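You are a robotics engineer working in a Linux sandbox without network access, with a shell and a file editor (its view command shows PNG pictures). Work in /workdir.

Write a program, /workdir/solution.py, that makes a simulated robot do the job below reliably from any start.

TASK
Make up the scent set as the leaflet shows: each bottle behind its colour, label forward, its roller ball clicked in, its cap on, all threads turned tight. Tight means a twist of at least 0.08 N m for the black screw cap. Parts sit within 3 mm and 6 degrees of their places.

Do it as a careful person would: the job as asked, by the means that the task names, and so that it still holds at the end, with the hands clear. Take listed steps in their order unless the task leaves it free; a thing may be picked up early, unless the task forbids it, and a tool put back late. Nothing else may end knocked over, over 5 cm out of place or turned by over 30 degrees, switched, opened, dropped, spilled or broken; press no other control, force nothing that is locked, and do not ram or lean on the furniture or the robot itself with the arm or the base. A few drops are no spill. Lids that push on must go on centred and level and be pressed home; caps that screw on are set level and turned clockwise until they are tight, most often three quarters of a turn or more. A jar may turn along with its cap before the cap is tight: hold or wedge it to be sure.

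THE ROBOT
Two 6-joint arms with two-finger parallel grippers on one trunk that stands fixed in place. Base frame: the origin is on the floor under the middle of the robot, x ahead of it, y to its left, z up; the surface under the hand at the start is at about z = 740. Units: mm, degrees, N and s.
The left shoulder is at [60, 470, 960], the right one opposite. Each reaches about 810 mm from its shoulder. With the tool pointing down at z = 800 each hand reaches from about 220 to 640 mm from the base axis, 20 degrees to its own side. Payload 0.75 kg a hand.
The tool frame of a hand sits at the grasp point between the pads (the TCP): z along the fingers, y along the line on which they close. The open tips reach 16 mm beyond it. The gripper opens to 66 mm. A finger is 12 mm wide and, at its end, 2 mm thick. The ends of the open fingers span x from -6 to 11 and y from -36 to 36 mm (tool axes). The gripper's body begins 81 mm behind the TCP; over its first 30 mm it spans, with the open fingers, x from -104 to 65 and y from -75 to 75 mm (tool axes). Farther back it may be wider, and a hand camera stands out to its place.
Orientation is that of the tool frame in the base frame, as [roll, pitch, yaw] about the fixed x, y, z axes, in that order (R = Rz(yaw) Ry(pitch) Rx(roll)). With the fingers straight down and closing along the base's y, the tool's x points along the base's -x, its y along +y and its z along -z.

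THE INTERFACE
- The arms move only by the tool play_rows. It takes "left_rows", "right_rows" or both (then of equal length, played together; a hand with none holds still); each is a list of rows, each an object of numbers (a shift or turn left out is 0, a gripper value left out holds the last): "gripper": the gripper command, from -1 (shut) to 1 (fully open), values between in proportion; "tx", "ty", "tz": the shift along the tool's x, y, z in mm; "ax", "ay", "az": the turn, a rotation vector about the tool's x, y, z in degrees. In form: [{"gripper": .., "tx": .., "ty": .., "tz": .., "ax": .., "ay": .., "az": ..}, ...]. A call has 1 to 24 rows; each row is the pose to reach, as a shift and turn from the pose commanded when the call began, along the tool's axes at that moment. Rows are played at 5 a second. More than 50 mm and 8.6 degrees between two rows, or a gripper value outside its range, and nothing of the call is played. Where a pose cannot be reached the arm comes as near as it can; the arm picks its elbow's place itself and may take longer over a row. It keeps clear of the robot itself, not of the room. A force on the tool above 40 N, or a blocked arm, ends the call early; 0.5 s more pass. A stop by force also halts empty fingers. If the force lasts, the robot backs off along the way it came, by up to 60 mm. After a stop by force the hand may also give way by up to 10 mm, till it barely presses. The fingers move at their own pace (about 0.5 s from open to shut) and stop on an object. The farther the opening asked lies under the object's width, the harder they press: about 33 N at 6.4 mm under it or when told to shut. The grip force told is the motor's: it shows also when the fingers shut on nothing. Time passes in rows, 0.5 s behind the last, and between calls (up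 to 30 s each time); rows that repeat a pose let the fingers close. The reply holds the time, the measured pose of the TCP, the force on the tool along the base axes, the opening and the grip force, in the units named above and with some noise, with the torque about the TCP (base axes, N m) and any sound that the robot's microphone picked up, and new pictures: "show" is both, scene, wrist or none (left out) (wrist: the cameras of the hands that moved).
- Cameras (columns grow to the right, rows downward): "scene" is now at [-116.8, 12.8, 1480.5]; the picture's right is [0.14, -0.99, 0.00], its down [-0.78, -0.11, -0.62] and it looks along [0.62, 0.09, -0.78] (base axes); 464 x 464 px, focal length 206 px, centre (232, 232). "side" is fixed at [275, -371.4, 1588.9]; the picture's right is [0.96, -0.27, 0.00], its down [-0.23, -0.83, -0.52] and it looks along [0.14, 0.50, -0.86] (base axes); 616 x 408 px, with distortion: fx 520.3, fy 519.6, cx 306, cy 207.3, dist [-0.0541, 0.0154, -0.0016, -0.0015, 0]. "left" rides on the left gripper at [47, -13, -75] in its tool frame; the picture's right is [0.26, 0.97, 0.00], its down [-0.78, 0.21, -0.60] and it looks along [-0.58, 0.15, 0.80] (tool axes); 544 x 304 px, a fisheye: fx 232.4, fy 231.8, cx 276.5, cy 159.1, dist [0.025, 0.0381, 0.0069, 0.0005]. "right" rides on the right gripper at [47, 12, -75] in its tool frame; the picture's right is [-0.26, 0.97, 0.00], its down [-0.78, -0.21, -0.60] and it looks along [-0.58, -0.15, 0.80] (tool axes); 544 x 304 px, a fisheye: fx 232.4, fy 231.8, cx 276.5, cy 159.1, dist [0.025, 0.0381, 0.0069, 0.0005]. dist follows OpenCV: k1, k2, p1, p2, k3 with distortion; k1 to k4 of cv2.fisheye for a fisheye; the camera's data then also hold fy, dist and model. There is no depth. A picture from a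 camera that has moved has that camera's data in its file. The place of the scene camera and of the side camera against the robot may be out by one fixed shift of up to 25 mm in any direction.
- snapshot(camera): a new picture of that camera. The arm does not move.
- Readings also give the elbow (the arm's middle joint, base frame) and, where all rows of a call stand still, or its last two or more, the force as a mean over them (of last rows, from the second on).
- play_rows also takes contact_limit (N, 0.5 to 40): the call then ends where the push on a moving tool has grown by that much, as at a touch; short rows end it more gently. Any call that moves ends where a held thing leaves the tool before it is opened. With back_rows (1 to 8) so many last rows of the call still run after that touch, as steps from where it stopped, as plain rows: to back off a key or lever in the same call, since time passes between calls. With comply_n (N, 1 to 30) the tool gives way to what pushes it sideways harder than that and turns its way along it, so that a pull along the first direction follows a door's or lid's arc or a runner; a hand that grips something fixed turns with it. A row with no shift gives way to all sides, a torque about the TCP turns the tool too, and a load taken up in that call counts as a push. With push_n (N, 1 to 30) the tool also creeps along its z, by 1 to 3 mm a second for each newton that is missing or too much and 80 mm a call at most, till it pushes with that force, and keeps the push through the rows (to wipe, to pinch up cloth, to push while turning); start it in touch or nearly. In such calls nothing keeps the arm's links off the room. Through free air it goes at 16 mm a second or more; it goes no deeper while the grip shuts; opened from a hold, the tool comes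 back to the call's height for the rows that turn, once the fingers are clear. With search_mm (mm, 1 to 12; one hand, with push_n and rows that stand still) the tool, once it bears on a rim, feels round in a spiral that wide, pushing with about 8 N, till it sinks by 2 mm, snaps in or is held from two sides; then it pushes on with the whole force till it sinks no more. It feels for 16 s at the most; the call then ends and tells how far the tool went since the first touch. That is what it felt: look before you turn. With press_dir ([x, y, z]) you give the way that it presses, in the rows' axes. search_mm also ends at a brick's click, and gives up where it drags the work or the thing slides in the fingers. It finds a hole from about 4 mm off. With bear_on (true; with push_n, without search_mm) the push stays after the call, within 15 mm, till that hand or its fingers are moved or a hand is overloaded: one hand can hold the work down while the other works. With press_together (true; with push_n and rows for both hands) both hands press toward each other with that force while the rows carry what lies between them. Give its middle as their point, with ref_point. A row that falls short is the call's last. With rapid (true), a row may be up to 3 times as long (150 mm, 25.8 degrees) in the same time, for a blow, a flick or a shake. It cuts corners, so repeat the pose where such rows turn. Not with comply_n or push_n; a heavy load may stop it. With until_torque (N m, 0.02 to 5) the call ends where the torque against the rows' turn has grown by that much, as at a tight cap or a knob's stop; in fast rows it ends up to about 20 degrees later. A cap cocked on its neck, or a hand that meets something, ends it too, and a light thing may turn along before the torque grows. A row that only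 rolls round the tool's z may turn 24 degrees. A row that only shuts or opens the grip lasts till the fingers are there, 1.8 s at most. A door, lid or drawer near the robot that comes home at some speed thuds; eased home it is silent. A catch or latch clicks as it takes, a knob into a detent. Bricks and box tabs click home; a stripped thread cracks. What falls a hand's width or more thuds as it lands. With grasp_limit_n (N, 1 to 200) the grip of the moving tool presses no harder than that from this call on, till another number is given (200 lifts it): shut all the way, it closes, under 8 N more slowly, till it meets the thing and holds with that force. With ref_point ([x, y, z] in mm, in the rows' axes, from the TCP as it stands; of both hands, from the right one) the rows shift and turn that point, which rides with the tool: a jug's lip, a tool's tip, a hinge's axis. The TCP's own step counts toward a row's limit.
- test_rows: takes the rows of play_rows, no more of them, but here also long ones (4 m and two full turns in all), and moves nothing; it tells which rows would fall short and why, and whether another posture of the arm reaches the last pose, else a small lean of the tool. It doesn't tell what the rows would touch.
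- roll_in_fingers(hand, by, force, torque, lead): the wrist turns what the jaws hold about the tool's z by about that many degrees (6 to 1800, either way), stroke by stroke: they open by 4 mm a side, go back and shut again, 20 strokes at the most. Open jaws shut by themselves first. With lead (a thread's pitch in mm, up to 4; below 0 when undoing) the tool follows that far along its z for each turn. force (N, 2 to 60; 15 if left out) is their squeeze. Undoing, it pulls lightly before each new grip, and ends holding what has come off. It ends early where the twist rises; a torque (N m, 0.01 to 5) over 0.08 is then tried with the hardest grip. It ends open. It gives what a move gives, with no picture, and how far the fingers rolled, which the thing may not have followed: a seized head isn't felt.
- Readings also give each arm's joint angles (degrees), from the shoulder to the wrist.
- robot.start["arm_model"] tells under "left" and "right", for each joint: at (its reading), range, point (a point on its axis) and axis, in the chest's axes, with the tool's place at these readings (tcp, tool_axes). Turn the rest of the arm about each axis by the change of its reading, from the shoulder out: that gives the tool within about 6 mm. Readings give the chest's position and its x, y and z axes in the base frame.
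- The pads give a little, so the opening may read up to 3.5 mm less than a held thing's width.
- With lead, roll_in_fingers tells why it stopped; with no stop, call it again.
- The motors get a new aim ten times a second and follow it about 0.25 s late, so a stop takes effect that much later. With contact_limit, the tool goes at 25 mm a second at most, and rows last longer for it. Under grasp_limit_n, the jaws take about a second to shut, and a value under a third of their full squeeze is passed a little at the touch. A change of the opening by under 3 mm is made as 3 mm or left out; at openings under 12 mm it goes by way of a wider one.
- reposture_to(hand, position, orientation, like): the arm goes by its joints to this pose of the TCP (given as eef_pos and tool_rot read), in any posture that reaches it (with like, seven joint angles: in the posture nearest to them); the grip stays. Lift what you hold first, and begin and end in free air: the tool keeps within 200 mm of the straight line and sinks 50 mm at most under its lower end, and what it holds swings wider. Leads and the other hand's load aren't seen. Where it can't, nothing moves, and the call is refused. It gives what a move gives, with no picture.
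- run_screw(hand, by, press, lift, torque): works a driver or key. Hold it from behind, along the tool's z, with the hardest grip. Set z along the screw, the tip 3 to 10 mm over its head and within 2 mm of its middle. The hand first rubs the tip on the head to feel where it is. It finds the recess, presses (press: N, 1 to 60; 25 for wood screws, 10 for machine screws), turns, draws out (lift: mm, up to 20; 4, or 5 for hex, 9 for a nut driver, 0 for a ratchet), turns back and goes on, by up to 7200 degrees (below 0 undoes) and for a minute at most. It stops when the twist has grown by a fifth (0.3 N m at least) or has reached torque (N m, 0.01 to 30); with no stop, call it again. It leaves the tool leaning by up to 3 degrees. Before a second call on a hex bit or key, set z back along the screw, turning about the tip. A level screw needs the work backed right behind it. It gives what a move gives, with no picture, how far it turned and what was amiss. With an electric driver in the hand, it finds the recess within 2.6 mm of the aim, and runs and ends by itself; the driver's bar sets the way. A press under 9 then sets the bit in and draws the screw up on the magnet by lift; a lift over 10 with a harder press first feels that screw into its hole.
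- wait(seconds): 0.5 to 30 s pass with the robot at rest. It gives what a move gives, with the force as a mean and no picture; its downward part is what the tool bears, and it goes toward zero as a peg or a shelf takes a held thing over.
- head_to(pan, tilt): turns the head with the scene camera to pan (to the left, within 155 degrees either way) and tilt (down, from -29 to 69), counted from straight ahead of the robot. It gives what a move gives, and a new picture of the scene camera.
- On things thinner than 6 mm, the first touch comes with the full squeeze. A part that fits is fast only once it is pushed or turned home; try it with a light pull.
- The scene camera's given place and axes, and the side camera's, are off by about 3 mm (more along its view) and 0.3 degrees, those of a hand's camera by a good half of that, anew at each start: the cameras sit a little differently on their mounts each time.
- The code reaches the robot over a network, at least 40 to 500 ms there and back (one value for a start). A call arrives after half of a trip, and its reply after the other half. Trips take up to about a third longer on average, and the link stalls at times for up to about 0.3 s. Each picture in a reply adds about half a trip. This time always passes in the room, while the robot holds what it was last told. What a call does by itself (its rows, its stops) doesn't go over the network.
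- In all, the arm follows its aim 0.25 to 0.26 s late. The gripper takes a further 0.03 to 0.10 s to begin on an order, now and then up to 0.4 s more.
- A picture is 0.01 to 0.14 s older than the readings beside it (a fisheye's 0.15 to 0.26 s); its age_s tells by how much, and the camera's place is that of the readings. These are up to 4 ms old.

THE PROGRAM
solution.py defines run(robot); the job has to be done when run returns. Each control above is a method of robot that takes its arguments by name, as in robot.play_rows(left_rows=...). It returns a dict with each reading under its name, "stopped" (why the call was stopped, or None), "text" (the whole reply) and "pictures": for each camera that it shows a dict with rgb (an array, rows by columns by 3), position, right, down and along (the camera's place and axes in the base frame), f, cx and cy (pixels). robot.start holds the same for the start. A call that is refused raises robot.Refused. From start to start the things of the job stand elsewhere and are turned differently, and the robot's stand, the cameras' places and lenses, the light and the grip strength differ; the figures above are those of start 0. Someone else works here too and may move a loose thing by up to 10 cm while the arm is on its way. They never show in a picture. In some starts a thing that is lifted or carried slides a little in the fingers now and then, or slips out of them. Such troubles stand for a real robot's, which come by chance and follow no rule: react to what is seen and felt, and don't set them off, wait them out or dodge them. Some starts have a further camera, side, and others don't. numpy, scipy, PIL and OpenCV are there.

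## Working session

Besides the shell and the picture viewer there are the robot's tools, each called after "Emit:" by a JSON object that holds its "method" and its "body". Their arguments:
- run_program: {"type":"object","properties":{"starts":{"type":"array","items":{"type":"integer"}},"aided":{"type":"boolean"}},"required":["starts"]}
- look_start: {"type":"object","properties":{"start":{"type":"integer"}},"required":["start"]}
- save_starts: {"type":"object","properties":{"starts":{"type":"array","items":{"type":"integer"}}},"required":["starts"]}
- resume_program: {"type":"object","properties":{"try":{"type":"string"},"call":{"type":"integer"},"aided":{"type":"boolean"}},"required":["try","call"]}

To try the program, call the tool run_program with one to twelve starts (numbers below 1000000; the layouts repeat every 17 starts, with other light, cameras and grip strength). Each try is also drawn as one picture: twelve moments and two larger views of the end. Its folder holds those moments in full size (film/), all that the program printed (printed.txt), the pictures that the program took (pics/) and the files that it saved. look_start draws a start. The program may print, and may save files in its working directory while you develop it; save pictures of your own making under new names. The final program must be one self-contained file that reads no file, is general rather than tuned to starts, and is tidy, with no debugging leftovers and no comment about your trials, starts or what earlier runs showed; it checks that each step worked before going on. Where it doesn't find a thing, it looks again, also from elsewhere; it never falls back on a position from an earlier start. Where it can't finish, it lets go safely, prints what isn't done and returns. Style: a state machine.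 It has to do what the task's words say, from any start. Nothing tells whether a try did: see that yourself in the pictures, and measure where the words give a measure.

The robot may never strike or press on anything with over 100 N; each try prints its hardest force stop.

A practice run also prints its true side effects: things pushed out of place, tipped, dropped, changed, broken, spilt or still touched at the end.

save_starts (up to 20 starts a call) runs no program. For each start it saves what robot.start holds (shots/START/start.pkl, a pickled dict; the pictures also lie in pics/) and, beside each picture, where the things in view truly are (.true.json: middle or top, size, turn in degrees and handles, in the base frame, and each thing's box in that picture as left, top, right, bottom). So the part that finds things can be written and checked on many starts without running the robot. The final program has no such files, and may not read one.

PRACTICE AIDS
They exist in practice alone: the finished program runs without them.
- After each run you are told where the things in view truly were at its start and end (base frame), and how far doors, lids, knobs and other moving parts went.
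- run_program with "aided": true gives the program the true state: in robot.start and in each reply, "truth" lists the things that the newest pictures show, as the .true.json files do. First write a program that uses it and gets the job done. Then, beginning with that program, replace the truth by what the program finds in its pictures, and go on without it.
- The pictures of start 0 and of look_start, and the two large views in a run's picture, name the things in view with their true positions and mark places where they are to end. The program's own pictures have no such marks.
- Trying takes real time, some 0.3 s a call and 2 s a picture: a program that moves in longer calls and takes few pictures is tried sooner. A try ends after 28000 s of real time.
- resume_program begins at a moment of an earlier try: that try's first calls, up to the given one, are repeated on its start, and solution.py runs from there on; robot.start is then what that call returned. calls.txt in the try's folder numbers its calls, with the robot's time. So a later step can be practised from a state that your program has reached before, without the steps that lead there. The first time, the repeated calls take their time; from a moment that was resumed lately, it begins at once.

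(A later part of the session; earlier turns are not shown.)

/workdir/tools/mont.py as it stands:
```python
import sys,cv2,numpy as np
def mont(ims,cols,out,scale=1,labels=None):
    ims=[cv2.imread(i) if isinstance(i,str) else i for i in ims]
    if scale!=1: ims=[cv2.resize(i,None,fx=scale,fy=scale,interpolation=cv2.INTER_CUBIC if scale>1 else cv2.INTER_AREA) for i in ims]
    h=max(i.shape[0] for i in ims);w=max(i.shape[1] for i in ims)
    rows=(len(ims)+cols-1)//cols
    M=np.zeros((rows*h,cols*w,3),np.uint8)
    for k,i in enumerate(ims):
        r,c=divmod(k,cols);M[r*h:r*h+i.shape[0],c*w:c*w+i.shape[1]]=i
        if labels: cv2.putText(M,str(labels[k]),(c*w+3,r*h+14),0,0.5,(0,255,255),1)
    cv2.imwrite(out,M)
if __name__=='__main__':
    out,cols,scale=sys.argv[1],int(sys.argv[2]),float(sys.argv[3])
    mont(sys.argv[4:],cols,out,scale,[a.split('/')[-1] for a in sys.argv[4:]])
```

View /workdir/v/a.png

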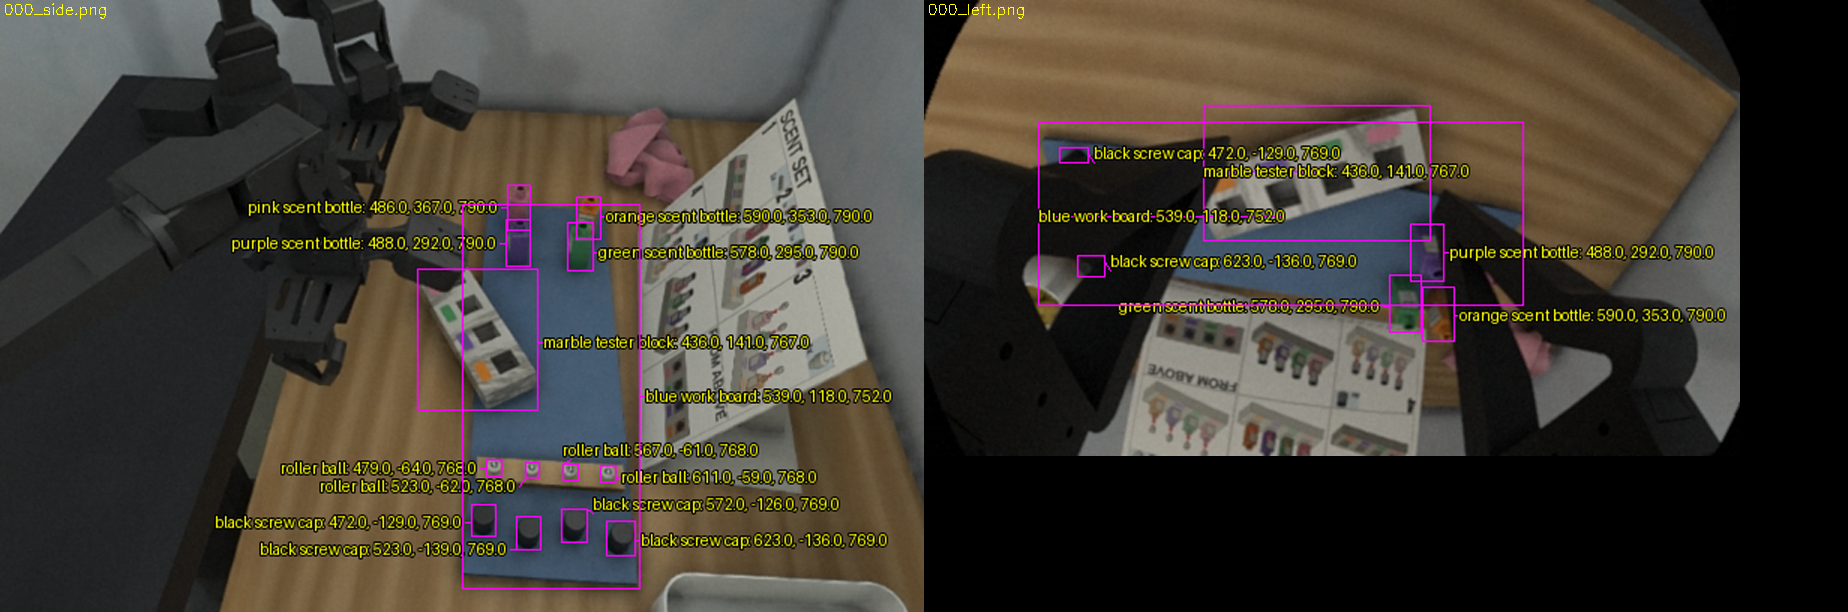

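```bash
cd /workdir; mkdir -p exp; cat > exp/base.py <<'E'
import numpy as np, pickle, time, os
from scipy.spatial.transform import Rotation as Rot
np.set_printoptions(precision=2,suppress=True,linewidth=160)
def rpy(a): return Rot.from_euler('xyz',a,degrees=True).as_matrix()
def rv(v): return Rot.from_rotvec(np.radians(v)).as_matrix()
def tov(R): return np.degrees(Rot.from_matrix(R).as_rotvec())
def down(psi): return rv([0,0,psi])@np.diag([-1.,1,-1])
LOG=[]
class Arm:
    def __init__(s,robot,side):
        s.r=robot;s.side=side;s.upd(robot.start);s.cp=s.p.copy();s.cR=s.R.copy()
    def upd(s,d):
        k=s.side
        if k+'_eef_pos' not in d: return
        s.p=np.array(d[k+'_eef_pos']);s.R=rpy(d[k+'_tool_rot']);s.F=np.array(d[k+'_wrist_force']);s.T=np.array(d[k+'_wrist_torque']);s.w=d[k+'_width'];s.g=d[k+'_grasp_force'];s.q=np.array(d[k+'_joint angles']);s.last=d
    def play(s,rows,tag='',**kw):
        d=s.r.play_rows(**{s.side+'_rows':rows},**kw);s.upd(d)
        l=rows[-1]
        s.cp=s.cp+s.cR@np.array([l.get(k,0) for k in('tx','ty','tz')]);s.cR=s.cR@rv([l.get(k,0) for k in('ax','ay','az')])
        LOG.append(dict(tag=tag,side=s.side,cp=s.cp.copy(),cR=s.cR.copy(),d=d,rows=rows,kw=kw))
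        print(f"{tag:10s} t={d['time']:.1f} p={s.p} e={s.p-s.cp} eR={tov(s.R@s.cR.T)} F={s.F} T={s.T} w={s.w} g={s.g} stop={d['stopped']}")
        return d
    def go(s,p,R=None,step=30,astep=8,hold=0,grip=None,tag='',**kw):
        p=np.array(p,float);R=s.cR if R is None else R
        while True:
            t=s.cR.T@(p-s.cp);a=tov(s.cR.T@R)
            n=max(1,int(np.ceil(max(np.linalg.norm(t)/step,np.linalg.norm(a)/astep))))
            m=min(n,24-hold)
            rows=[dict(zip(('tx','ty','tz','ax','ay','az'),map(float,np.r_[t,a]*i/n))) for i in range(1,m+1)]
            if grip is not None:
                for r in rows:r['gripper']=grip
            if m==n: return s.play(rows+[rows[-1]]*hold,tag,**kw)
            s.play(rows,tag)
    def snap(s,tag='',cam=None):
        d=s.r.snapshot(camera=cam or s.side);s.upd(d)
        LOG.append(dict(tag=tag,side=s.side,cp=s.cp.copy(),cR=s.cR.copy(),d=d))
        return d
def save(): pickle.dump(LOG,open('log.pkl','wb'))
def things(d,name): return [t for t in d['truth'] if name in t['name']] if isinstance(d['truth'],list) else [t for t in d['truth']['things'] if name in t['name']]
E
cat > exp/e1.py <<'E'
def run(robot):
    print(robot.start.keys()); print(str(robot.start.get('truth'))[:600]); print(os.getcwd(),os.listdir('.'),[a for a in dir(robot) if a[0]!='_'])
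    L=Arm(robot,'left');R=Arm(robot,'right')
    d=R.go([330,-300,1000],down(0));print(d['text']);print(d.keys())
    L.go([480,110,980],down(0));d=L.snap('leaf');print(d['text']);print(d.keys())
    L.go([470,110,960],down(0)@rv([0,-25,0]));L.snap('leaf2')
    L.go([420,108,900],down(0));L.snap('blk')
    L.go([440,108,860],down(-77));L.snap('blk2')
    L.go([440,108,815],down(-77));L.snap('blk3')
    L.go([440,108,900],down(0))
    L.go([405,269,900],down(0));L.snap('bot')
    L.go([405,269,860],down(-15));L.snap('bot2')
    L.go([405,269,900],down(0))
    L.go([330,330,950],down(0));L.snap('bot3')
    R.go([430,-130,900],down(0));R.snap('rack')
    R.go([408,-105,820],down(0));R.snap('rack2')
    R.go([408,-105,800],down(0));R.snap('rack3')
    R.go([401,-171,830],down(0));R.snap('cap')
    R.go([401,-171,830],down(0),grip=-1,hold=3);R.snap('shut')
    R.snap('sc','scene')
    save()
E
cat exp/base.py exp/e1.py > solution.py
```

```text
(no output)
```

Emit:
{"method": "run_program", "body": {"starts": [0], "aided": true}}

```text
start 0: the program ran to its end; ended at 34 s after 30 calls; force stops 0; side effects: none; picture: runs/003_start0/film.png
truly, at the start (base frame, mm): marble tester block middle [440.0, 108.0, 769.0], turned 13.0 degrees; pink scent bottle middle [420.0, 325.0, 790.0], turned -96.0 degrees; green scent bottle middle [500.0, 266.0, 790.0], turned 153.0 degrees; purple scent bottle middle [405.0, 269.0, 790.0], turned 75.0 degrees; orange scent bottle middle [510.0, 327.0, 790.0], turned -93.0 degrees; roller ball middle [408.0, -105.0, 768.0], turned -89.0 degrees; black screw cap middle [401.0, -171.0, 769.0], turned -89.0 degrees; roller ball middle [452.0, -104.0, 768.0], turned -89.0 degrees; black screw cap middle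 [451.0, -181.0, 769.0], turned -89.0 degrees; roller ball middle [496.0, -103.0, 768.0], turned -89.0 degrees; black screw cap middle [501.0, -168.0, 769.0], turned -89.0 degrees; roller ball middle [540.0, -102.0, 768.0], turned -89.0 degrees; black screw cap middle [551.0, -179.0, 769.0], turned -89.0 degrees; blue work board middle [470.0, 76.0, 752.0], turned -89.0 degrees
truly, at the end (base frame, mm): marble tester block middle [440.0, 108.0, 769.0], turned 13.0 degrees; pink scent bottle middle [420.0, 325.0, 790.0], turned -96.0 degrees; green scent bottle middle [500.0, 266.0, 790.0], turned 153.0 degrees; purple scent bottle middle [405.0, 269.0, 790.0], turned 75.0 degrees; orange scent bottle middle [510.0, 327.0, 790.0], turned -93.0 degrees; roller ball middle [408.0, -105.0, 768.0], turned -89.0 degrees; black screw cap middle [401.0, -171.0, 769.0], turned -89.0 degrees; roller ball middle [452.0, -104.0, 768.0], turned -89.0 degrees; black screw cap middle [451.0, -181.0, 769.0], turned -89.0 degrees; roller ball middle [496.0, -103.0, 768.0], turned -89.0 degrees; black screw cap middle [501.0, -168.0, 769.0], turned -89.0 degrees; roller ball middle [540.0, -102.0, 768.0], turned -89.0 degrees; black screw cap middle [551.0, -179.0, 769.0], turned -89.0 degrees; blue work board middle [470.0, 76.0, 752.0], turned -89.0 degrees; yellow t-shirt middle [702.0, -384.0, 778.0], its own corners (two of the hem, then the upper outer ends) [[784.0, -374.0, 745.0], [713.0, -387.0, 745.0], [656.0, -283.0, 745.0], [761.0, -457.0, 745.0]], the middle of its top edge [617.0, -362.0, 747.0], 20% lying open; white washing tub middle [705.0, -374.0, 775.0], turned 91.0 degrees
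ow', 'right_eef_pos', 'right_tool_rot', 'right_wrist_force', 'right_wrist_torque', 'right_width', 'right_grasp_force', 'right_joint angles', 'right_elbow', "right joints allow a turn about the tool's z of", 'chest position', 'chest axes', 'head pan, tilt', 'truth', 'pictures'])
           t=4.0 p=[478.4 109.8 978.7] e=[-1.6 -0.2 -1.3] eR=[0.4 0.5 0.2] F=[-18.1  16.   -7.1] T=[-0.05 -0.23  0.05] w=66.0 g=0.1 stop=None
taken
dict_keys(['stopped', 'text', 'taken', 'truth', 'pictures'])
           t=6.0 p=[469.6 109.5 948.8] e=[ -0.4  -0.5 -11.2] eR=[0.73 1.5  0.33] F=[ 14.1 -15.9  -0.8] T=[0.05 0.19 0.06] w=66.0 g=0.0 stop=None
           t=8.0 p=[420.4 107.1 901.8] e=[ 0.4 -0.9  1.8] eR=[ 0.1 -0.2  0.1] F=[-12.6  12.4  -2. ] T=[-0.07 -0.25  0.  ] w=66.0 g=0.0 stop=None
           t=11.2 p=[436.4 107.5 861.4] e=[-3.6 -0.5  1.4] eR=[0.13 0.34 0.3 ] F=[-12.1  11.6   1.6] T=[0.13 0.3  0.06] w=66.0 g=0.0 stop=None
           t=12.7 p=[441.2 104.7 819.4] e=[ 1.2 -3.3  4.4] eR=[-0.44 -0.31  0.3 ] F=[ 1.8 -2.4  5. ] T=[0.1  0.26 0.08] w=66.0 g=0.1 stop=None
           t=15.9 p=[438.4 110.6 884.6] e=[ -1.6   2.6 -15.4] eR=[ 1.4   1.5  -0.12] F=[ 1.4 -0.3 -7.4] T=[-0.11 -0.25 -0.01] w=66.0 g=0.0 stop=None
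           t=17.8 p=[404.2 269.6 892.9] e=[-0.8  0.6 -7.1] eR=[0.4 0.9 0.2] F=[12.3 -7.6 -2. ] T=[ 0.19  0.14 -0.04] w=66.0 g=0.0 stop=None
           t=19.4 p=[406.7 267.5 866.4] e=[ 1.7 -1.5  6.4] eR=[-0.61 -0.36  0.3 ] F=[ 1.8 -1.   4.2] T=[ 0.25  0.2  -0.06] w=66.0 g=0.2 stop=None
           t=20.9 p=[402.3 269.3 891.2] e=[-2.7  0.3 -8.8] eR=[ 0.3  1.1 -0.5] F=[ 1.6 -0.9 -8. ] T=[-0.13 -0.17  0.03] w=66.0 g=0.1 stop=None
           t=22.5 p=[335.5 325.7 945.5] e=[ 5.5 -4.3 -4.5] eR=[-0.3  0.2  0.1] F=[ 9.2 -5.8 -2.2] T=[-0.21 -0.2   0.08] w=66.0 g=0.0 stop=None
           t=25.3 p=[ 426.  -130.3  899.1] e=[-4.  -0.3 -0.9] eR=[0.2 0.3 0.1] F=[-11.9 -11.4  -1.9] T=[ 0.24 -0.26  0.03] w=66.0 g=0.0 stop=None
           t=27.1 p=[ 410.1 -101.8  826.3] e=[2.1 3.2 6.3] eR=[0.5 0.  0.1] F=[3.2 1.9 3.8] T=[-0.22  0.26  0.03] w=66.0 g=0.0 stop=None
           t=28.4 p=[ 409.6 -102.4  805.2] e=[1.6 2.6 5.2] eR=[ 0.5 -0.1  0.1] F=[1.9 2.2 4.7] T=[-0.27  0.25  0.02] w=66.0 g=0.2 stop=None
           t=30.2 p=[ 397.7 -170.6  824.2] e=[-3.3  0.4 -5.8] eR=[-0.4  0.9 -0.1] F=[11.3 10.8 -3.3] T=[-0.23  0.25  0.03] w=66.0 g=0.1 stop=None
           t=32.6 p=[ 396.9 -171.7  823.8] e=[-4.1 -0.7 -6.2] eR=[-0.5  0.8 -0.1] F=[ 6.3  6.5 -4.5] T=[ 0.04 -0.16  0.05] w=0.0 g=25.9 stop=None
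```

```bash
cd /workdir; ls runs/003_start0 runs/003_start0/pics; head -c 3500 runs/003_start0/printed.txt; head -12 runs/003_start0/calls.txt | cut -c1-200; python3 - <<'E'
import pickle,sys,cv2
sys.path.insert(0,'tools')
from mont import mont
L=pickle.load(open('runs/003_start0/log.pkl','rb'))
ims=[];lab=[]
for l in L:
    for c,p in l['d'].get('pictures',{}).items():
        if c!='scene': ims.append(p['rgb'][:,:,::-1].copy());lab.append(l['tag'])
mont(ims[:6],2,'v/a.png',1.7,lab[:6]);mont(ims[6:],2,'v/b.png',1.7,lab[6:])
E
```

```text
runs/003_start0:
calls.txt
film
film.png
log.pkl
pics
printed.txt
solution.py

runs/003_start0/pics:
000_left.json
000_left.png
000_right.json
000_right.png
000_scene.json
000_scene.png
000_side.json
000_side.png
003_left.json
003_left.png
006_left.json
006_left.png
008_left.json
008_left.png
011_left.json
011_left.png
013_left.json
013_left.png
017_left.json
017_left.png
019_left.json
019_left.png
022_left.json
022_left.png
025_right.json
025_right.png
027_right.json
027_right.png
029_right.json
029_right.png
031_right.json
031_right.png
034_right.json
034_right.png
035_scene.json
035_scene.png
dict_keys(['stopped', 'text', 'time', 'left_eef_pos', 'left_tool_rot', 'left_wrist_force', 'left_wrist_torque', 'left_width', 'left_grasp_force', 'left_joint angles', 'left_elbow', 'right_eef_pos', 'right_tool_rot', 'right_wrist_force', 'right_wrist_torque', 'right_width', 'right_grasp_force', 'right_joint angles', 'right_elbow', 'chest position', 'chest axes', 'head pan, tilt', 'truth', 'pictures', 'arm_model'])
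[{'name': 'marble tester block', 'centre': [440.0, 108.0, 769.0], 'size': [232.0, 72.0, 34.0], 'yaw': 13.0, 'tilt': 1, 'foot_top_z': [750.0, 787.0]}, {'name': 'pink scent bottle', 'centre': [420.0, 325.0, 790.0], 'size': [28.0, 28.0, 75.0], 'yaw': -96.0, 'tilt': 0, 'foot_top_z': [753.0, 828.0]}, {'name': 'green scent bottle', 'centre': [500.0, 266.0, 790.0], 'size': [28.0, 28.0, 75.0], 'yaw': 153.0, 'tilt': 0, 'foot_top_z': [753.0, 828.0]}, {'name': 'purple scent bottle', 'centre': [405.0, 269.0, 790.0], 'size': [28.0, 28.0, 75.0], 'yaw': 75.0, 'tilt': 0, 'foot_top_z': [753.0, 828.0]}, {'name'
/workdir/runs/003_start0 ['.link', 'solution.py', 'printed.txt', 'pics'] ['Refused', 'start']
           t=1.9 p=[ 331.1 -299.   996.2] e=[ 1.1  1.  -3.8] eR=[ 0.   0.6 -0.1] F=[10.3  6.8  2.2] T=[-0.29  0.27 -0.02] w=66.0 g=0.1 stop=None
time: 1.9
left_eef_pos: [315.6, 159.2, 1059.9]
left_tool_rot: [179.3, -0.5, 179.8]
left_wrist_force: [1.3, -1.5, 1.3]
left_wrist_torque: [0.16, 0.01, 0.02]
left_width: 66.0
left_grasp_force: 0.1
left_joint angles: [50.6, 9.0, 0.0, 78.5, 0.0, 93.4, 50.4]
left_elbow: [126.8, 387.9, 1247.0]
right_eef_pos: [331.1, -299.0, 996.2]
right_tool_rot: [180.0, -0.6, 179.9]
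right_wrist_force: [10.3, 6.8, 2.2]
right_wrist_torque: [-0.29, 0.27, -0.02]
right_width: 66.0
right_grasp_force: 0.1
right_joint angles: [32.0, -5.6, 0.0, 108.7, 0.4, 77.4, 32.0]
right_elbow: [85.8, -453.9, 1264.0]
right joints allow a turn about the tool's z of: [140.0, -200.0]
chest position: [-0.1, 0.0, 959.9]
chest axes: [[1.0, 0.0, 0.0], [0.0, 1.0, 0.0], [0.0, 0.0, 1.0]]
head pan, tilt: [8.1, 51.5]
dict_keys(['stopped', 'text', 'time', 'left_eef_pos', 'left_tool_rot', 'left_wrist_force', 'left_wrist_torque', 'left_width', 'left_grasp_force', 'left_joint angles', 'left_elbow', 'right_eef_pos', 'right_tool_rot', 'right_wrist_force', 'right_wrist_torque', 'right_width', 'right_grasp_force', 'right_joint angles', 'right_elbow', "right joints allow a turn about the tool's z of", 'chest position', 'chest axes', 'head pan, tilt', 'truth', 'pictures'])
           t=4.0 p=[478.4 109.8 978.7] e=[-1.6 -0.2 -1.3] eR=[0.4 0.5 0.2] F=[-18.1  16.   -7.1] T=[-0.05 -0.23  0.05] w=66.0 g=0.1 stop=None
taken
dict_keys(['stopped', 'text', 'taken', 'truth', 'pictures'])
           t=6.0 p=[469.6 109.5 948.8] e=[ -0.4  -0.5 -11.2] eR=[0.73 1.5  0.33] F=[ 14.1 -15.9  -0.8] T=[0.05 0.19 0.06] w=66.0 g=0.0 stop=None
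           t=8.0 p=[420.4 107.1 901.8] e=[ 0.4 -0.9  1.8] eR=[ 0.1 -0.2  0.1] F=[-12.6  12.4  -2. ] T=[-0.07 -0.25  0.  ] w=66.0 g=0.0 stop=None
           t=11.2 p=[436.4 107.5 861.4] e=[-3.6 -0.5  1.4] eR=[0.13 0.34 0.3 ] F=[-12.1  11.6   1.6] T=[0.13 0.3  0.06] w=66.0 g=0.0 stop=None
           t=12.7 p=[441.2 104.7 819.4] e=[ 1.2 -3.3  4.4] eR=[-0.44 -0.31  0.3 ] F=[ 1.8 -2.4  5. ] T=[0.1  0.26 0.08] w=66.0 g=0.1 stop=None
           t=15.9 p=[438.4 110.6 884.6] e=[ -1.6   2.6 -15.4] eR=[ 1.4   1.5  -0.12] F=[ 1.4 -0.3 -7.4] T=[-0.11 -0.25 -0.01] w=66.0 g=0.0 stop=None
           t=17.8 p=[404.2 269.6 892.9] e=[-0.8  0.6 -7.1] eR=[0.4 0.9 0.2] F=[12.1 1.9 s play_rows
2 4.0 s play_rows
3 4.3 s snapshot
4 6.0 s play_rows
5 6.3 s snapshot
6 8.0 s play_rows
7 8.3 s snapshot
8 11.2 s play_rows
9 11.4 s snapshot
10 12.7 s play_rows
11 13.0 s snapshot
12 15.9 s play_rows
```

View /workdir/v/a.png

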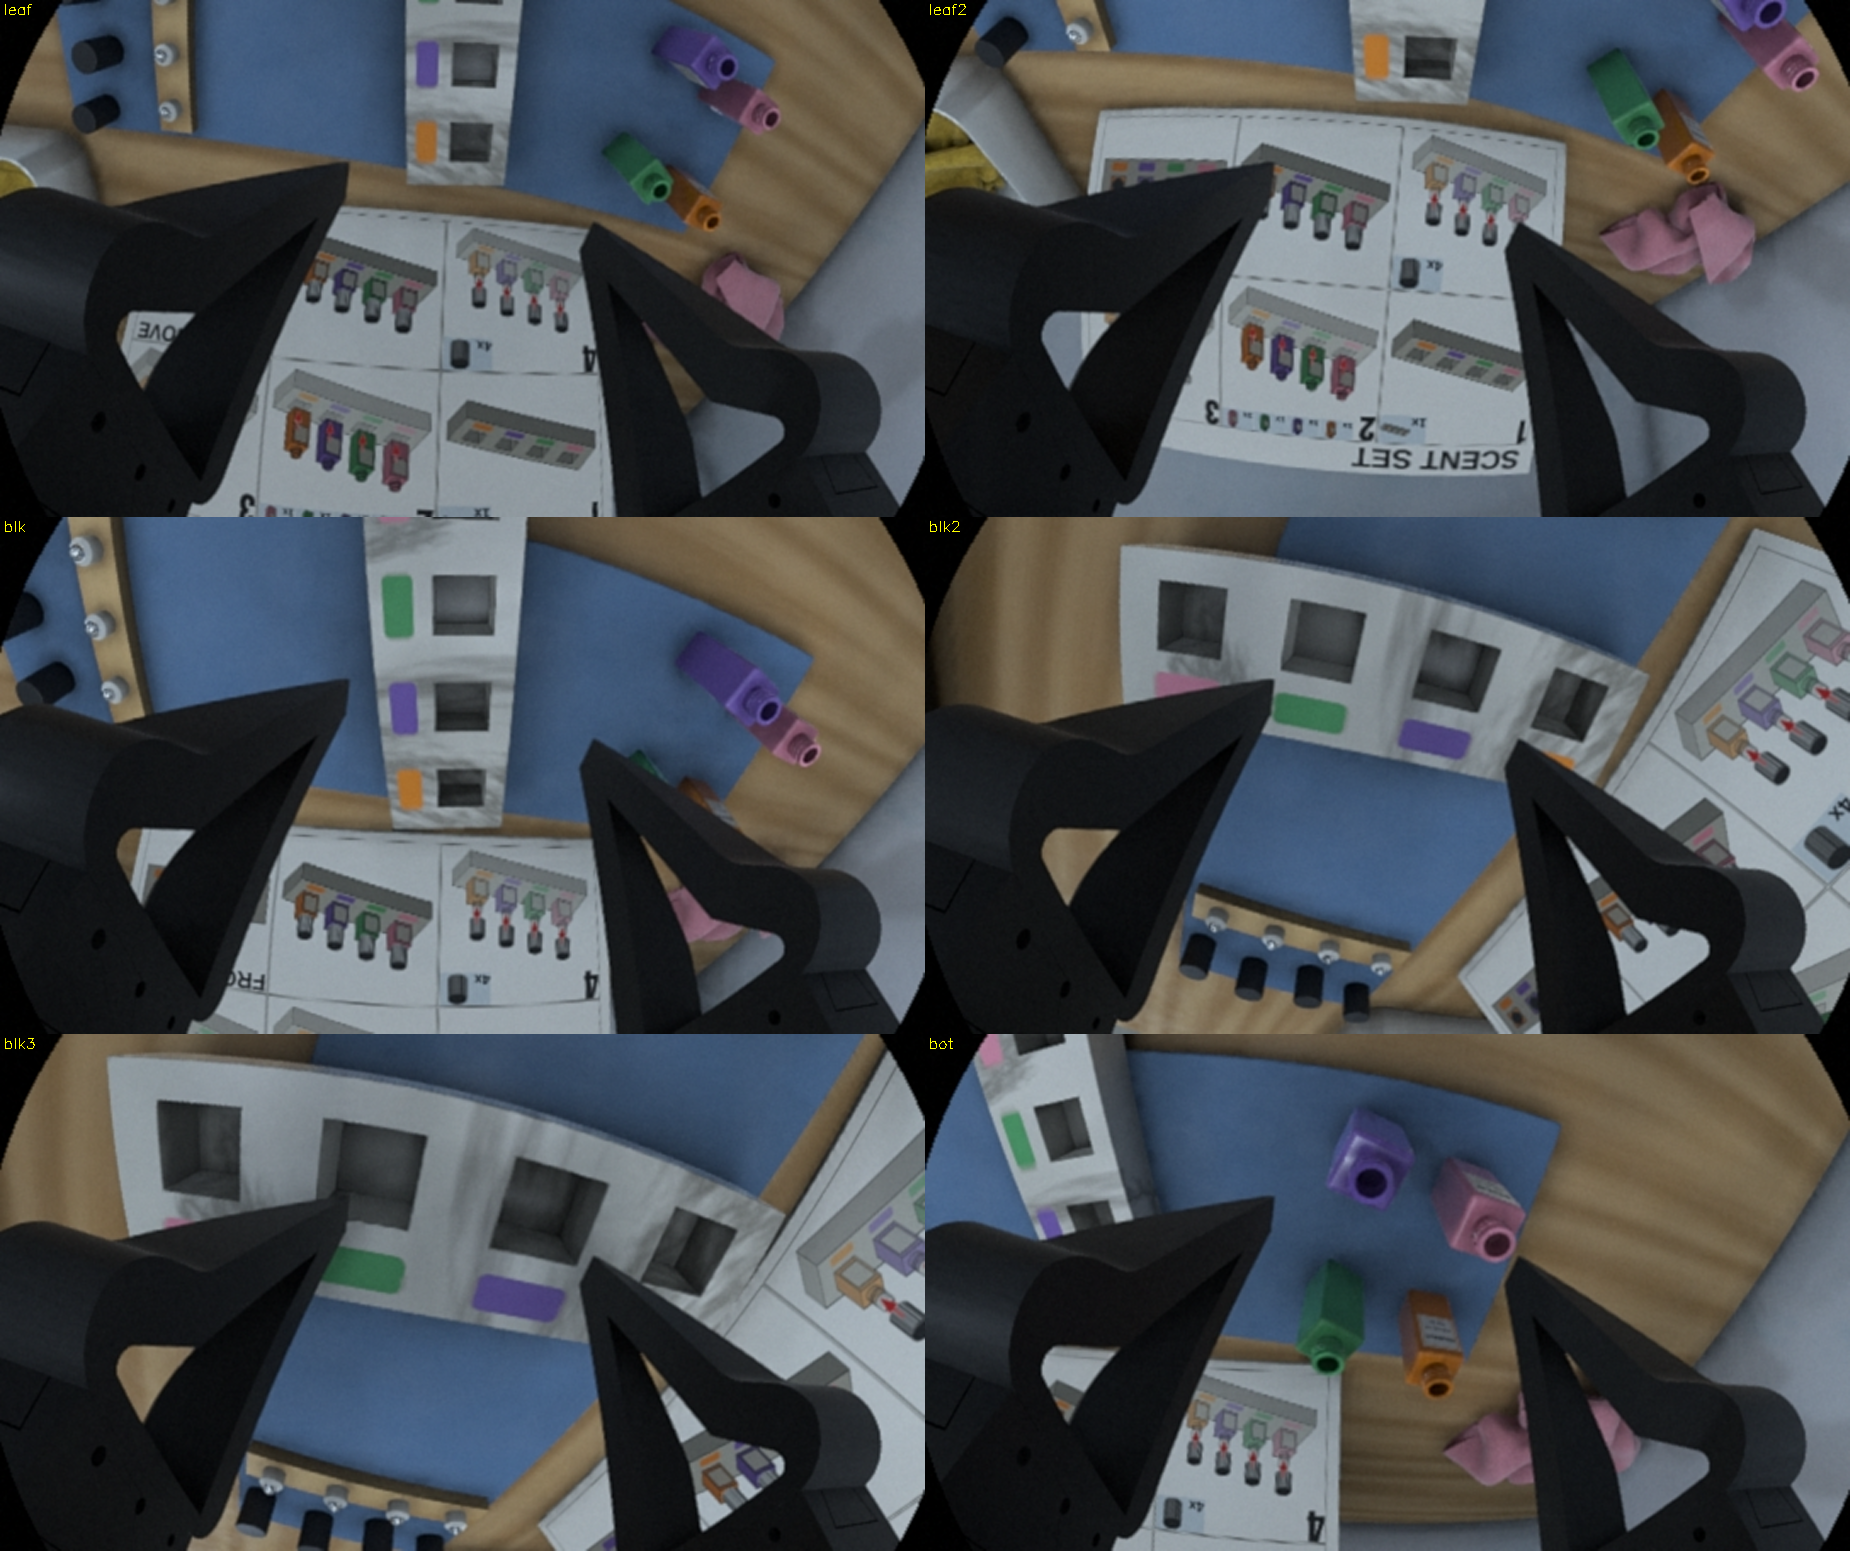

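View /workdir/v/b.png

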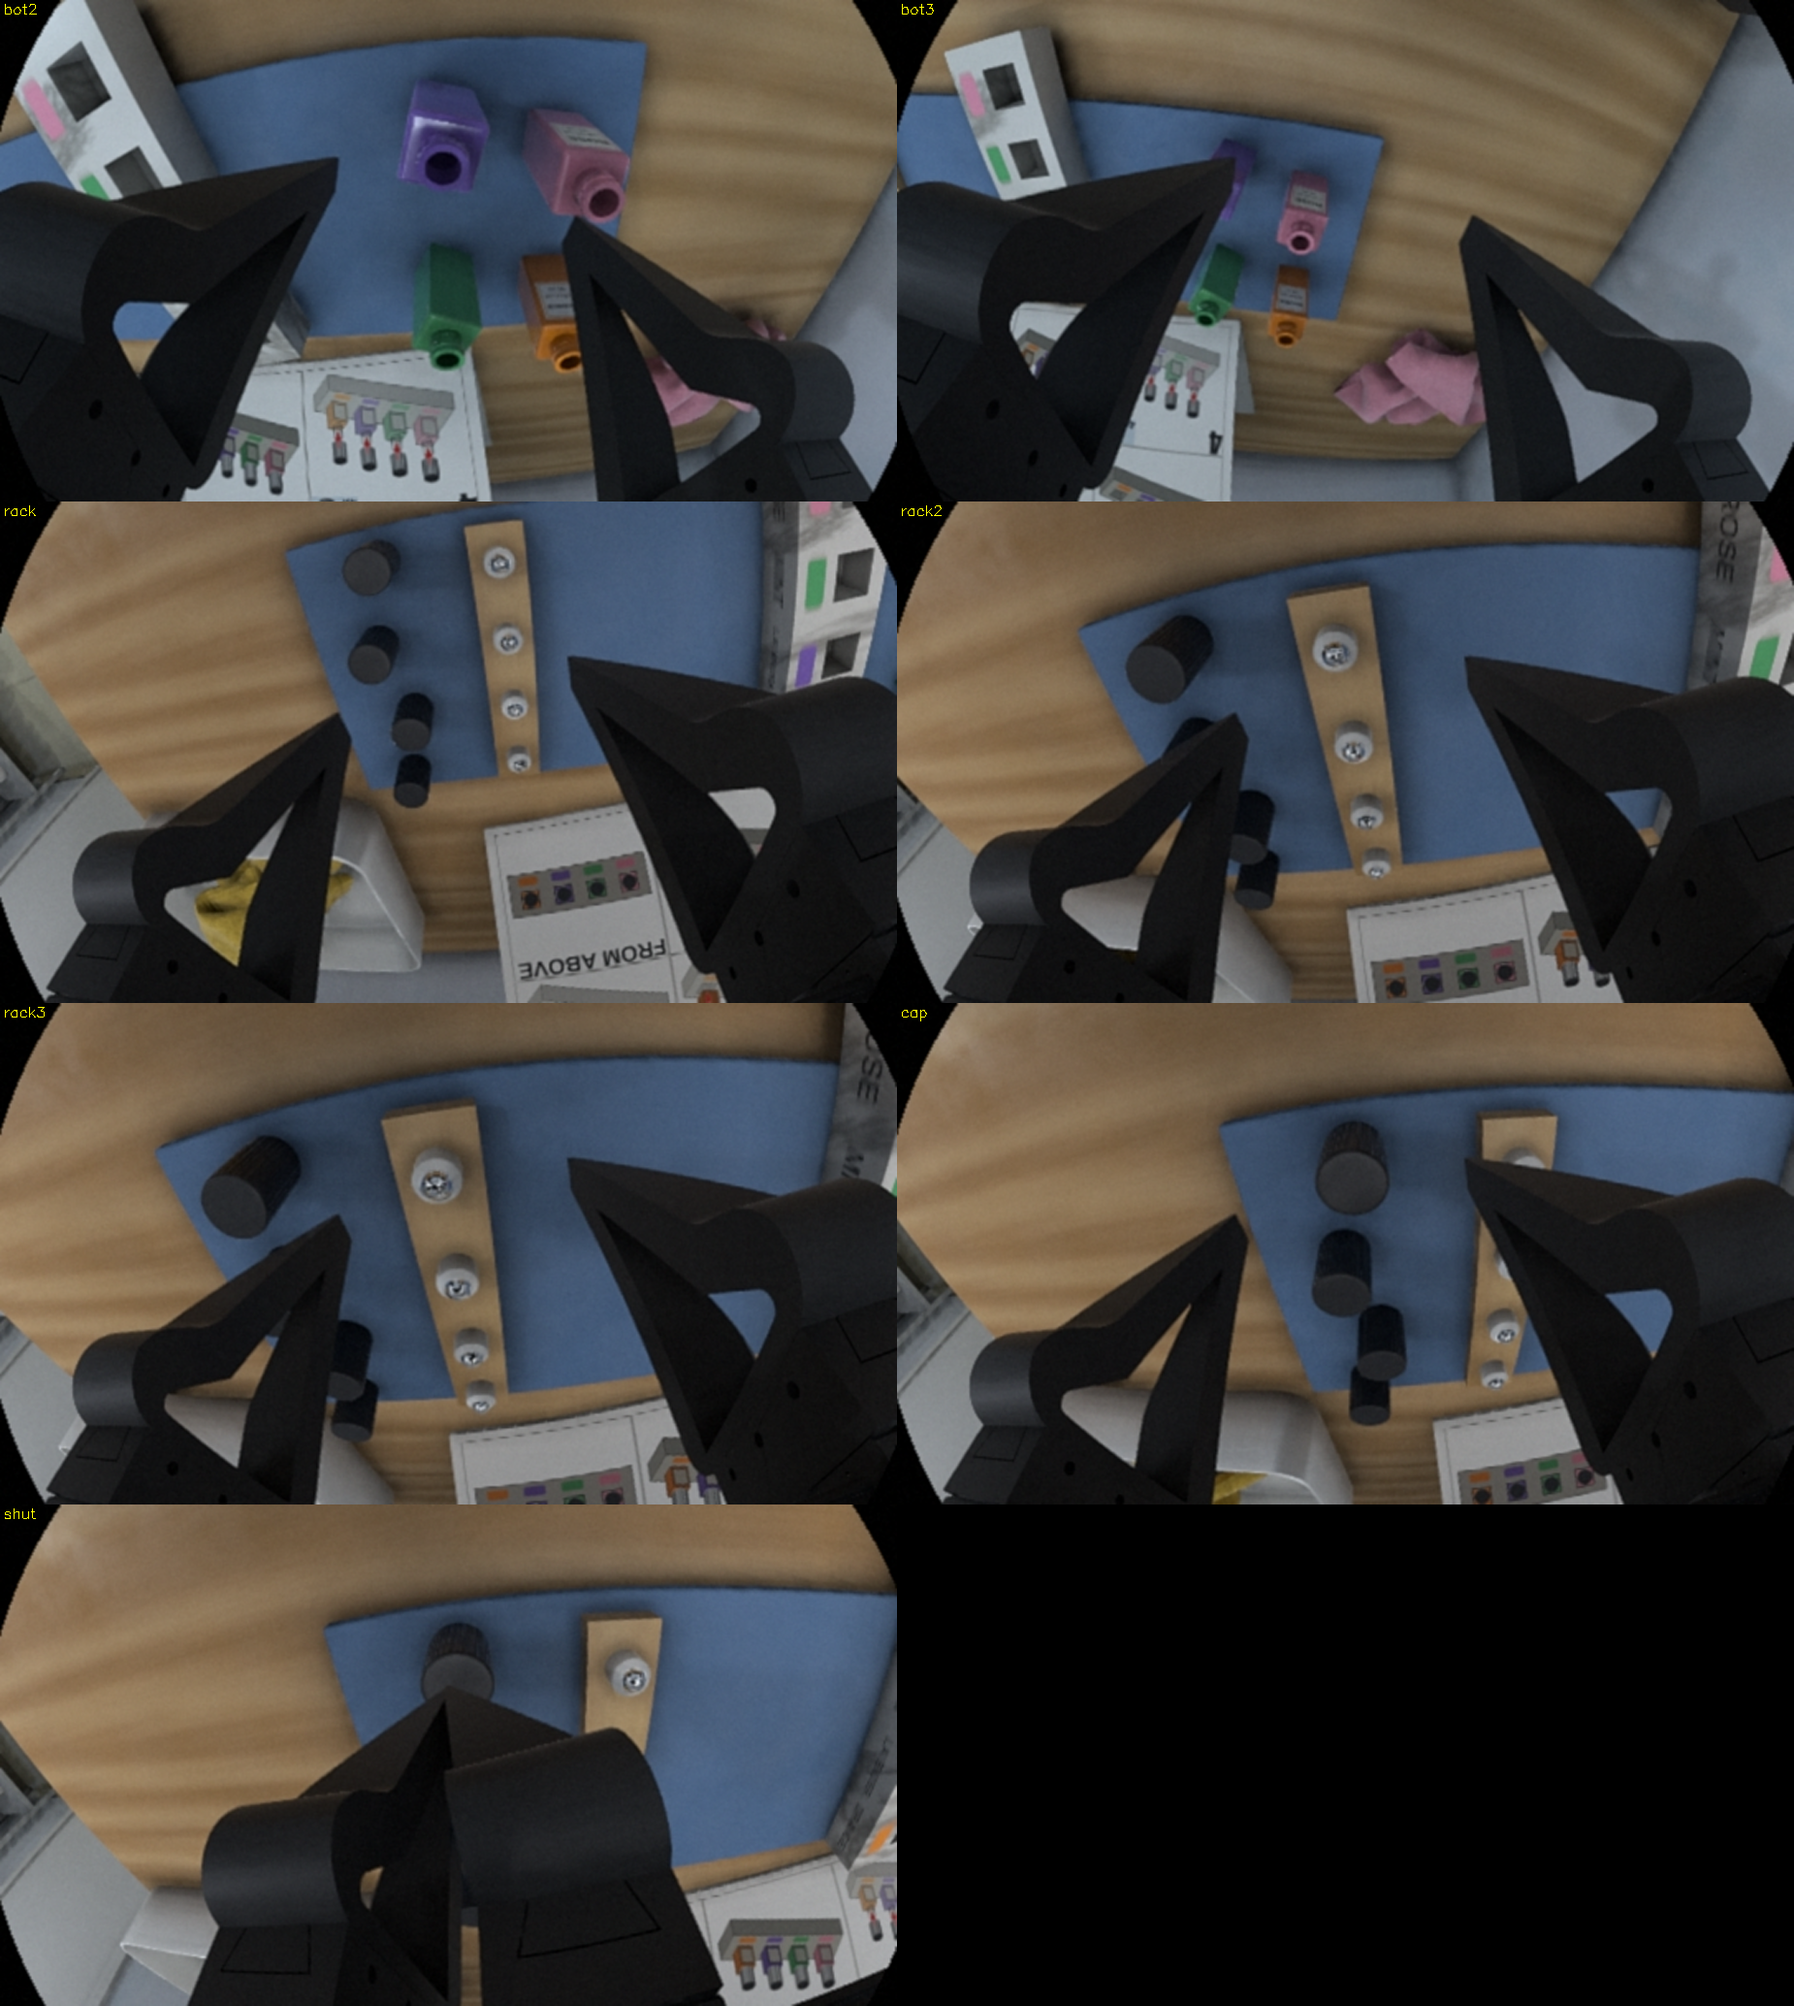

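```bash
cd /workdir; cat > tools/kin.py <<'E'
import numpy as np
from scipy.spatial.transform import Rotation as Rot
np.set_printoptions(precision=2,suppress=True,linewidth=170)
def rpy(a): return Rot.from_euler('xyz',a,degrees=True).as_matrix()
def rv(v): return Rot.from_rotvec(np.radians(v)).as_matrix()
def tov(R): return np.degrees(Rot.from_matrix(R).as_rotvec())
def down(psi): return rv([0,0,psi])@np.diag([-1.,1,-1])
J=[0,1,3,4,5,6]
class Kin:
    def __init__(s,start,side):
        m=start['arm_model'][side];c=np.array(start['chest position'])
        s.at=np.array(m['at'])[J];s.pt=np.array(m['point'])[J]+c;s.ax=np.array(m['axis'])[J];s.ax/=np.linalg.norm(s.ax,axis=1)[:,None]
        s.p0=np.array(m['tcp'])+c;s.R0=Rot.from_matrix(np.array(m['tool_axes']).T).as_matrix()
    def fk(s,q):
        R=np.eye(3);t=np.zeros(3);P=[];A=[]
        for i in range(6):
            P.append(R@s.pt[i]+t);A.append(R@s.ax[i])
            r=rv(s.ax[i]*(q[i]-s.at[i]));t=t+R@(s.pt[i]-r@s.pt[i]);R=R@r
        p=R@s.p0+t;A=np.array(A);P=np.array(P)
        Jm=np.r_[np.cross(A,p-P).T*np.pi/180,A.T]
        s.P=P;s.A=A
        return p,R@s.R0,Jm
    def ik(s,p,R,q):
        q=np.array(q,float)
        for _ in range(30):
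            a,b,Jm=s.fk(q);e=np.r_[p-a,tov(R@b.T)]
            d=np.linalg.solve(Jm.T@Jm+1e-3*np.eye(6),Jm.T@e);q+=d*min(1,15/max(abs(d).max(),1e-9))
            if abs(d).max()<1e-4:break
        return q
E
python3 - <<'E'
import pickle,sys
sys.path.insert(0,'tools')
from kin import *
st=pickle.load(open('shots/0/start.pkl','rb'))
L=pickle.load(open('runs/003_start0/log.pkl','rb'))
K={s:Kin(st,s) for s in('left','right')}
prev={s:np.array(st[s+'_joint angles'])[J] for s in K}
for l in L:
    d=l['d'];s=l['side']
    if 'rows' not in l: continue
    q=np.array(d[s+'_joint angles'])[J];p,R,Jm=K[s].fk(q)
    qm=K[s].ik(np.array(d[s+'_eef_pos']),rpy(d[s+'_tool_rot']),q)
    qc=K[s].ik(l['cp'],l['cR'],q)
    w=np.r_[np.array(d[s+'_wrist_force'])/1000*180/np.pi,d[s+'_wrist_torque']]
    print(s[0],'fkerr',p-d[s+'_eef_pos'],'dq',(q-prev[s]).round(0),'cmd-q',qc-qm,'tau',Jm.T@w)
    prev[s]=q
for s in K:
    print(K[s].fk(np.zeros(6))[:2]);print(K[s].P,K[s].A)
E
```

```text
r fkerr [-0.09 -0.06  0.42] dq [-19. -14.  30.   0. -16. -18.] cmd-q [ 0.15 -0.76  0.08 -0.33  0.17  0.13] tau [ 0.06  0.13 -3.56 -0.03 -2.08  0.02]
l fkerr [0.14 0.12 0.21] dq [-10.  38. -46.   0.   8. -10.] cmd-q [-0.11 -0.46  0.6  -0.03 -0.79 -0.32] tau [-0.23  3.25  5.31 -0.18  4.6   0.05]
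l fkerr [-0.36 -0.43 -0.49] dq [  7. -18.  41. -20. -38.  14.] cmd-q [ 0.12 -1.5   0.72 -0.75 -0.75  0.21] tau [ 1.36  0.35 -4.77 -0.06 -3.9   0.03]
l fkerr [-0.46  0.05 -0.47] dq [-2.  6. -4. 20. 12. -9.] cmd-q [-0.12 -0.05  0.44  0.22 -0.32 -0.27] tau [ 0.11  1.83  5.15 -0.07  3.31  0.  ]
l fkerr [-0.31 -0.22 -0.1 ] dq [ -1.   5.  -1.   0.  -4. -78.] cmd-q [-0.26  0.33 -0.33 -0.15 -0.33 -0.51] tau [-0.03  1.12  4.73  0.13  3.66  0.06]
l fkerr [ 0.04  0.2  -0.29] dq [-0.  4.  2.  0. -6. -0.] cmd-q [-0.13  0.12  0.69 -0.11 -0.28 -0.39] tau [ 0.18 -2.8  -2.07  0.22 -0.34  0.08]
l fkerr [ 0.02  0.21 -0.14] dq [-0. -4. -6. -0. 12. 76.] cmd-q [ 0.09 -1.76  0.13 -0.01 -0.42  0.21] tau [-0.38  3.51  1.52 -0.24 -0.55 -0.01]
l fkerr [ 0.22 -0.06 -0.16] dq [-13. -24.  39.   0. -16. -13.] cmd-q [ 0.07 -1.02 -0.   -0.12  0.04 -0.07] tau [ 0.19  0.04 -4.18 -0.03 -2.68 -0.04]
l fkerr [ 0.09 -0.01 -0.11] dq [  0.   2.   3.   0.  -6. -15.] cmd-q [ 0.11  0.64  0.43 -0.42 -0.46  0.04] tau [ 0.04 -1.58 -1.52 -0.13 -0.12 -0.06]
l fkerr [ 0.   -0.05 -0.29] dq [ 0. -2. -2.  0.  6. 14.] cmd-q [-0.02 -1.   -0.41 -0.32  0.3   0.64] tau [-0.04  2.84  1.24  0.03 -0.61  0.03]
l fkerr [-0.52 -0.38 -0.27] dq [ -3. -20.  15.   0.   4.  -2.] cmd-q [-0.01 -1.61  0.85 -0.39  0.71  0.05] tau [ 0.18  0.25 -3.12  0.29 -2.44  0.08]
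r fkerr [-0.03 -0.18 -0.06] dq [ 11.  38. -35.   0.  -3.  10.] cmd-q [-0.15  0.53 -1.1  -0.36  0.48  0.05] tau [-0.1   1.6   4.84 -0.08  2.94 -0.03]
r fkerr [0.21 0.18 0.55] dq [  4.   7.   3.   0. -10.   4.] cmd-q [ 0.06  0.1   1.14 -0.38 -0.89  0.32] tau [-0.48 -2.07 -1.87 -0.15 -0.38 -0.03]
r fkerr [-0.   -0.02  0.13] dq [ 0.  2.  1.  0. -3.  0.] cmd-q [ 0.04  0.24  0.66 -0.31 -0.48  0.28] tau [ 0.09 -2.47 -1.87  0.02 -0.22 -0.02]
r fkerr [-0.09 -0.21  0.03] dq [ -5. -10.  15.   0.  -4.  -5.] cmd-q [-0.18 -0.77  0.06 -0.35 -0.23 -0.09] tau [ 0.3  -0.29 -4.53  0.09 -2.79 -0.03]
r fkerr [ 0.13 -0.01  0.26] dq [ 0. -0.  0. -0. -0.  0.] cmd-q [-0.21 -0.59 -0.35 -0.19  0.01 -0.2 ] tau [ 0.36  0.65 -2.33  0.03 -1.96 -0.05]
(array([ 119.37,  469.91, 1759.59]), array([[ 1.,  0., -0.],
       [-0.,  1., -0.],
       [ 0.,  0.,  1.]]))
[[  59.9   470.    911.9 ]
 [  59.9   470.    959.9 ]
 [ 119.47  469.95 1259.85]
 [ 119.39  469.97 1459.81]
 [ 119.45  469.99 1559.86]
 [ 119.51  469.95 1664.58]] [[ 0.  0. -1.]
 [ 0.  1.  0.]
 [ 0.  1.  0.]
 [ 0.  0. -1.]
 [ 0.  1.  0.]
 [-0.  0. -1.]]
(array([ 119.39, -470.02, 1759.59]), array([[ 1., -0., -0.],
       [ 0.,  1., -0.],
       [ 0.,  0.,  1.]]))
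[[  59.9  -470.    911.8 ]
 [  59.9  -470.    959.9 ]
 [ 119.48 -470.01 1259.89]
 [ 119.47 -469.98 1459.8 ]
 [ 119.43 -470.02 1559.86]
 [ 119.47 -470.05 1664.68]] [[ 0.  0.  1.]
 [ 0.  1.  0.]
 [ 0.  1.  0.]
 [-0. -0.  1.]
 [ 0.  1.  0.]
 [ 0. -0.  1.]]
```

```bash
cd /workdir; cat > tools/vis0.py <<'E'
import cv2,numpy as np
from kin import *
from scipy.ndimage import map_coordinates
from scipy.optimize import least_squares
def T_(R,p):
    T=np.eye(4);T[:3,:3]=R;T[:3,3]=p;return T
def inv(T): return T_(T[:3,:3].T,-T[:3,:3].T@T[:3,3])
def ap(T,P): return np.asarray(P)@T[:3,:3].T+T[:3,3]
def tw(x): return T_(rv(x[3:6]),x[:3])
def ux(T): return np.r_[T[:3,3],tov(T[:3,:3])]
class Cam:
    def __init__(s,p):
        s.rgb=p['rgb'];s.f=np.array([p['f'],p.get('fy',p['f'])]);s.c=np.array([p['cx'],p['cy']])-0.5;s.k=p.get('dist');s.model=p.get('model')
        s.T=T_(Rot.from_matrix(np.array([p['right'],p['down'],p['along']]).T).as_matrix(),p['position'])
    def proj(s,P):
        r=np.hypot(P[...,0],P[...,1])+1e-9
        if s.model=='fisheye':
            t=np.arctan2(r,P[...,2]);t2=t*t;k=s.k
            return P[...,:2]*(t*(1+t2*(k[0]+t2*(k[1]+t2*(k[2]+t2*k[3]))))/r)[...,None]*s.f+s.c
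        return P[...,:2]/P[...,2:]*s.f+s.c
    def ray(s,uv):
        m=(np.asarray(uv,float)-s.c)/s.f
        if s.model!='fisheye':
            d=np.concatenate([m,np.ones(m.shape[:-1]+(1,))],-1);return d/np.linalg.norm(d,axis=-1,keepdims=True)
        td=np.hypot(m[...,0],m[...,1])+1e-9;g=np.linspace(0,1.6,400);k=s.k;g2=g*g
        t=np.interp(td,g*(1+g2*(k[0]+g2*(k[1]+g2*(k[2]+g2*k[3])))),g)
        return np.concatenate([m*(np.sin(t)/td)[...,None],np.cos(t)[...,None]],-1)
    def warp(s,Tco,x0,x1,y0,y1,z,res):
        X,Y=np.meshgrid(np.arange(x0,x1,1/res),np.arange(y1,y0,-1/res))
        uv=s.proj(ap(Tco,np.stack([X,Y,0*X+z],-1))).astype(np.float32)
        return cv2.remap(s.rgb,uv[...,0],uv[...,1],cv2.INTER_CUBIC)
E
python3 - <<'E'
import pickle,sys
sys.path.insert(0,'tools')
from vis0 import *
from mont import mont
L=pickle.load(open('runs/003_start0/log.pkl','rb'))
P={l['tag']:Cam(list(l['d']['pictures'].values())[0]) for l in L if l['d'].get('pictures')}
c=P['blk2']
# outer corners and pocket corners clicked in the montage
off=np.array([925,517])
pts={(-116,36):(1121,546),(116,36):(1648,677),(-99,25):(1159,581),(-69,25):(1227,589),(-69,-5):(1221,659),(-99,-5):(1158,651),(-43,25):(1291,598),(-13,25):(1366,613),(-13,-5):(1352,683),(-43,-5):(1281,668),(13,25):(1431,630),(43,25):(1502,649),(43,-5):(1479,713),(13,-5):(1413,697),(69,25):(1556,668),(99,25):(1608,686),(99,-5):(1580,741),(69,-5):(1531,728)}
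X=np.array([[*k,0] for k in pts]);U=(np.array(list(pts.values()))-off+.5)/1.7-.5
Tb=T_(rv([0,0,13]),[440,108,786])
T0=inv(c.T)@Tb
r=least_squares(lambda x:(c.proj(ap(T0@tw(x),X))-U).ravel(),np.zeros(6));print(r.x,np.abs(r.fun).max())
T=T0@tw(r.x)
im=c.warp(T,-125,125,-45,45,0,7)[:,:,::-1].copy()
for x in range(-120,121,10): cv2.line(im,(int((x+125)*7),0),(int((x+125)*7),20 if x%50 else 40),(0,255,255))
for y in range(-40,41,10): cv2.line(im,(0,int((45-y)*7)),(20 if y else 40,int((45-y)*7)),(0,255,255))
cv2.imwrite('v/a.png',im)
E
```

```text
[ -6.43 -10.43  -2.99  -0.85   1.68   0.73] 1.469770426088381
```

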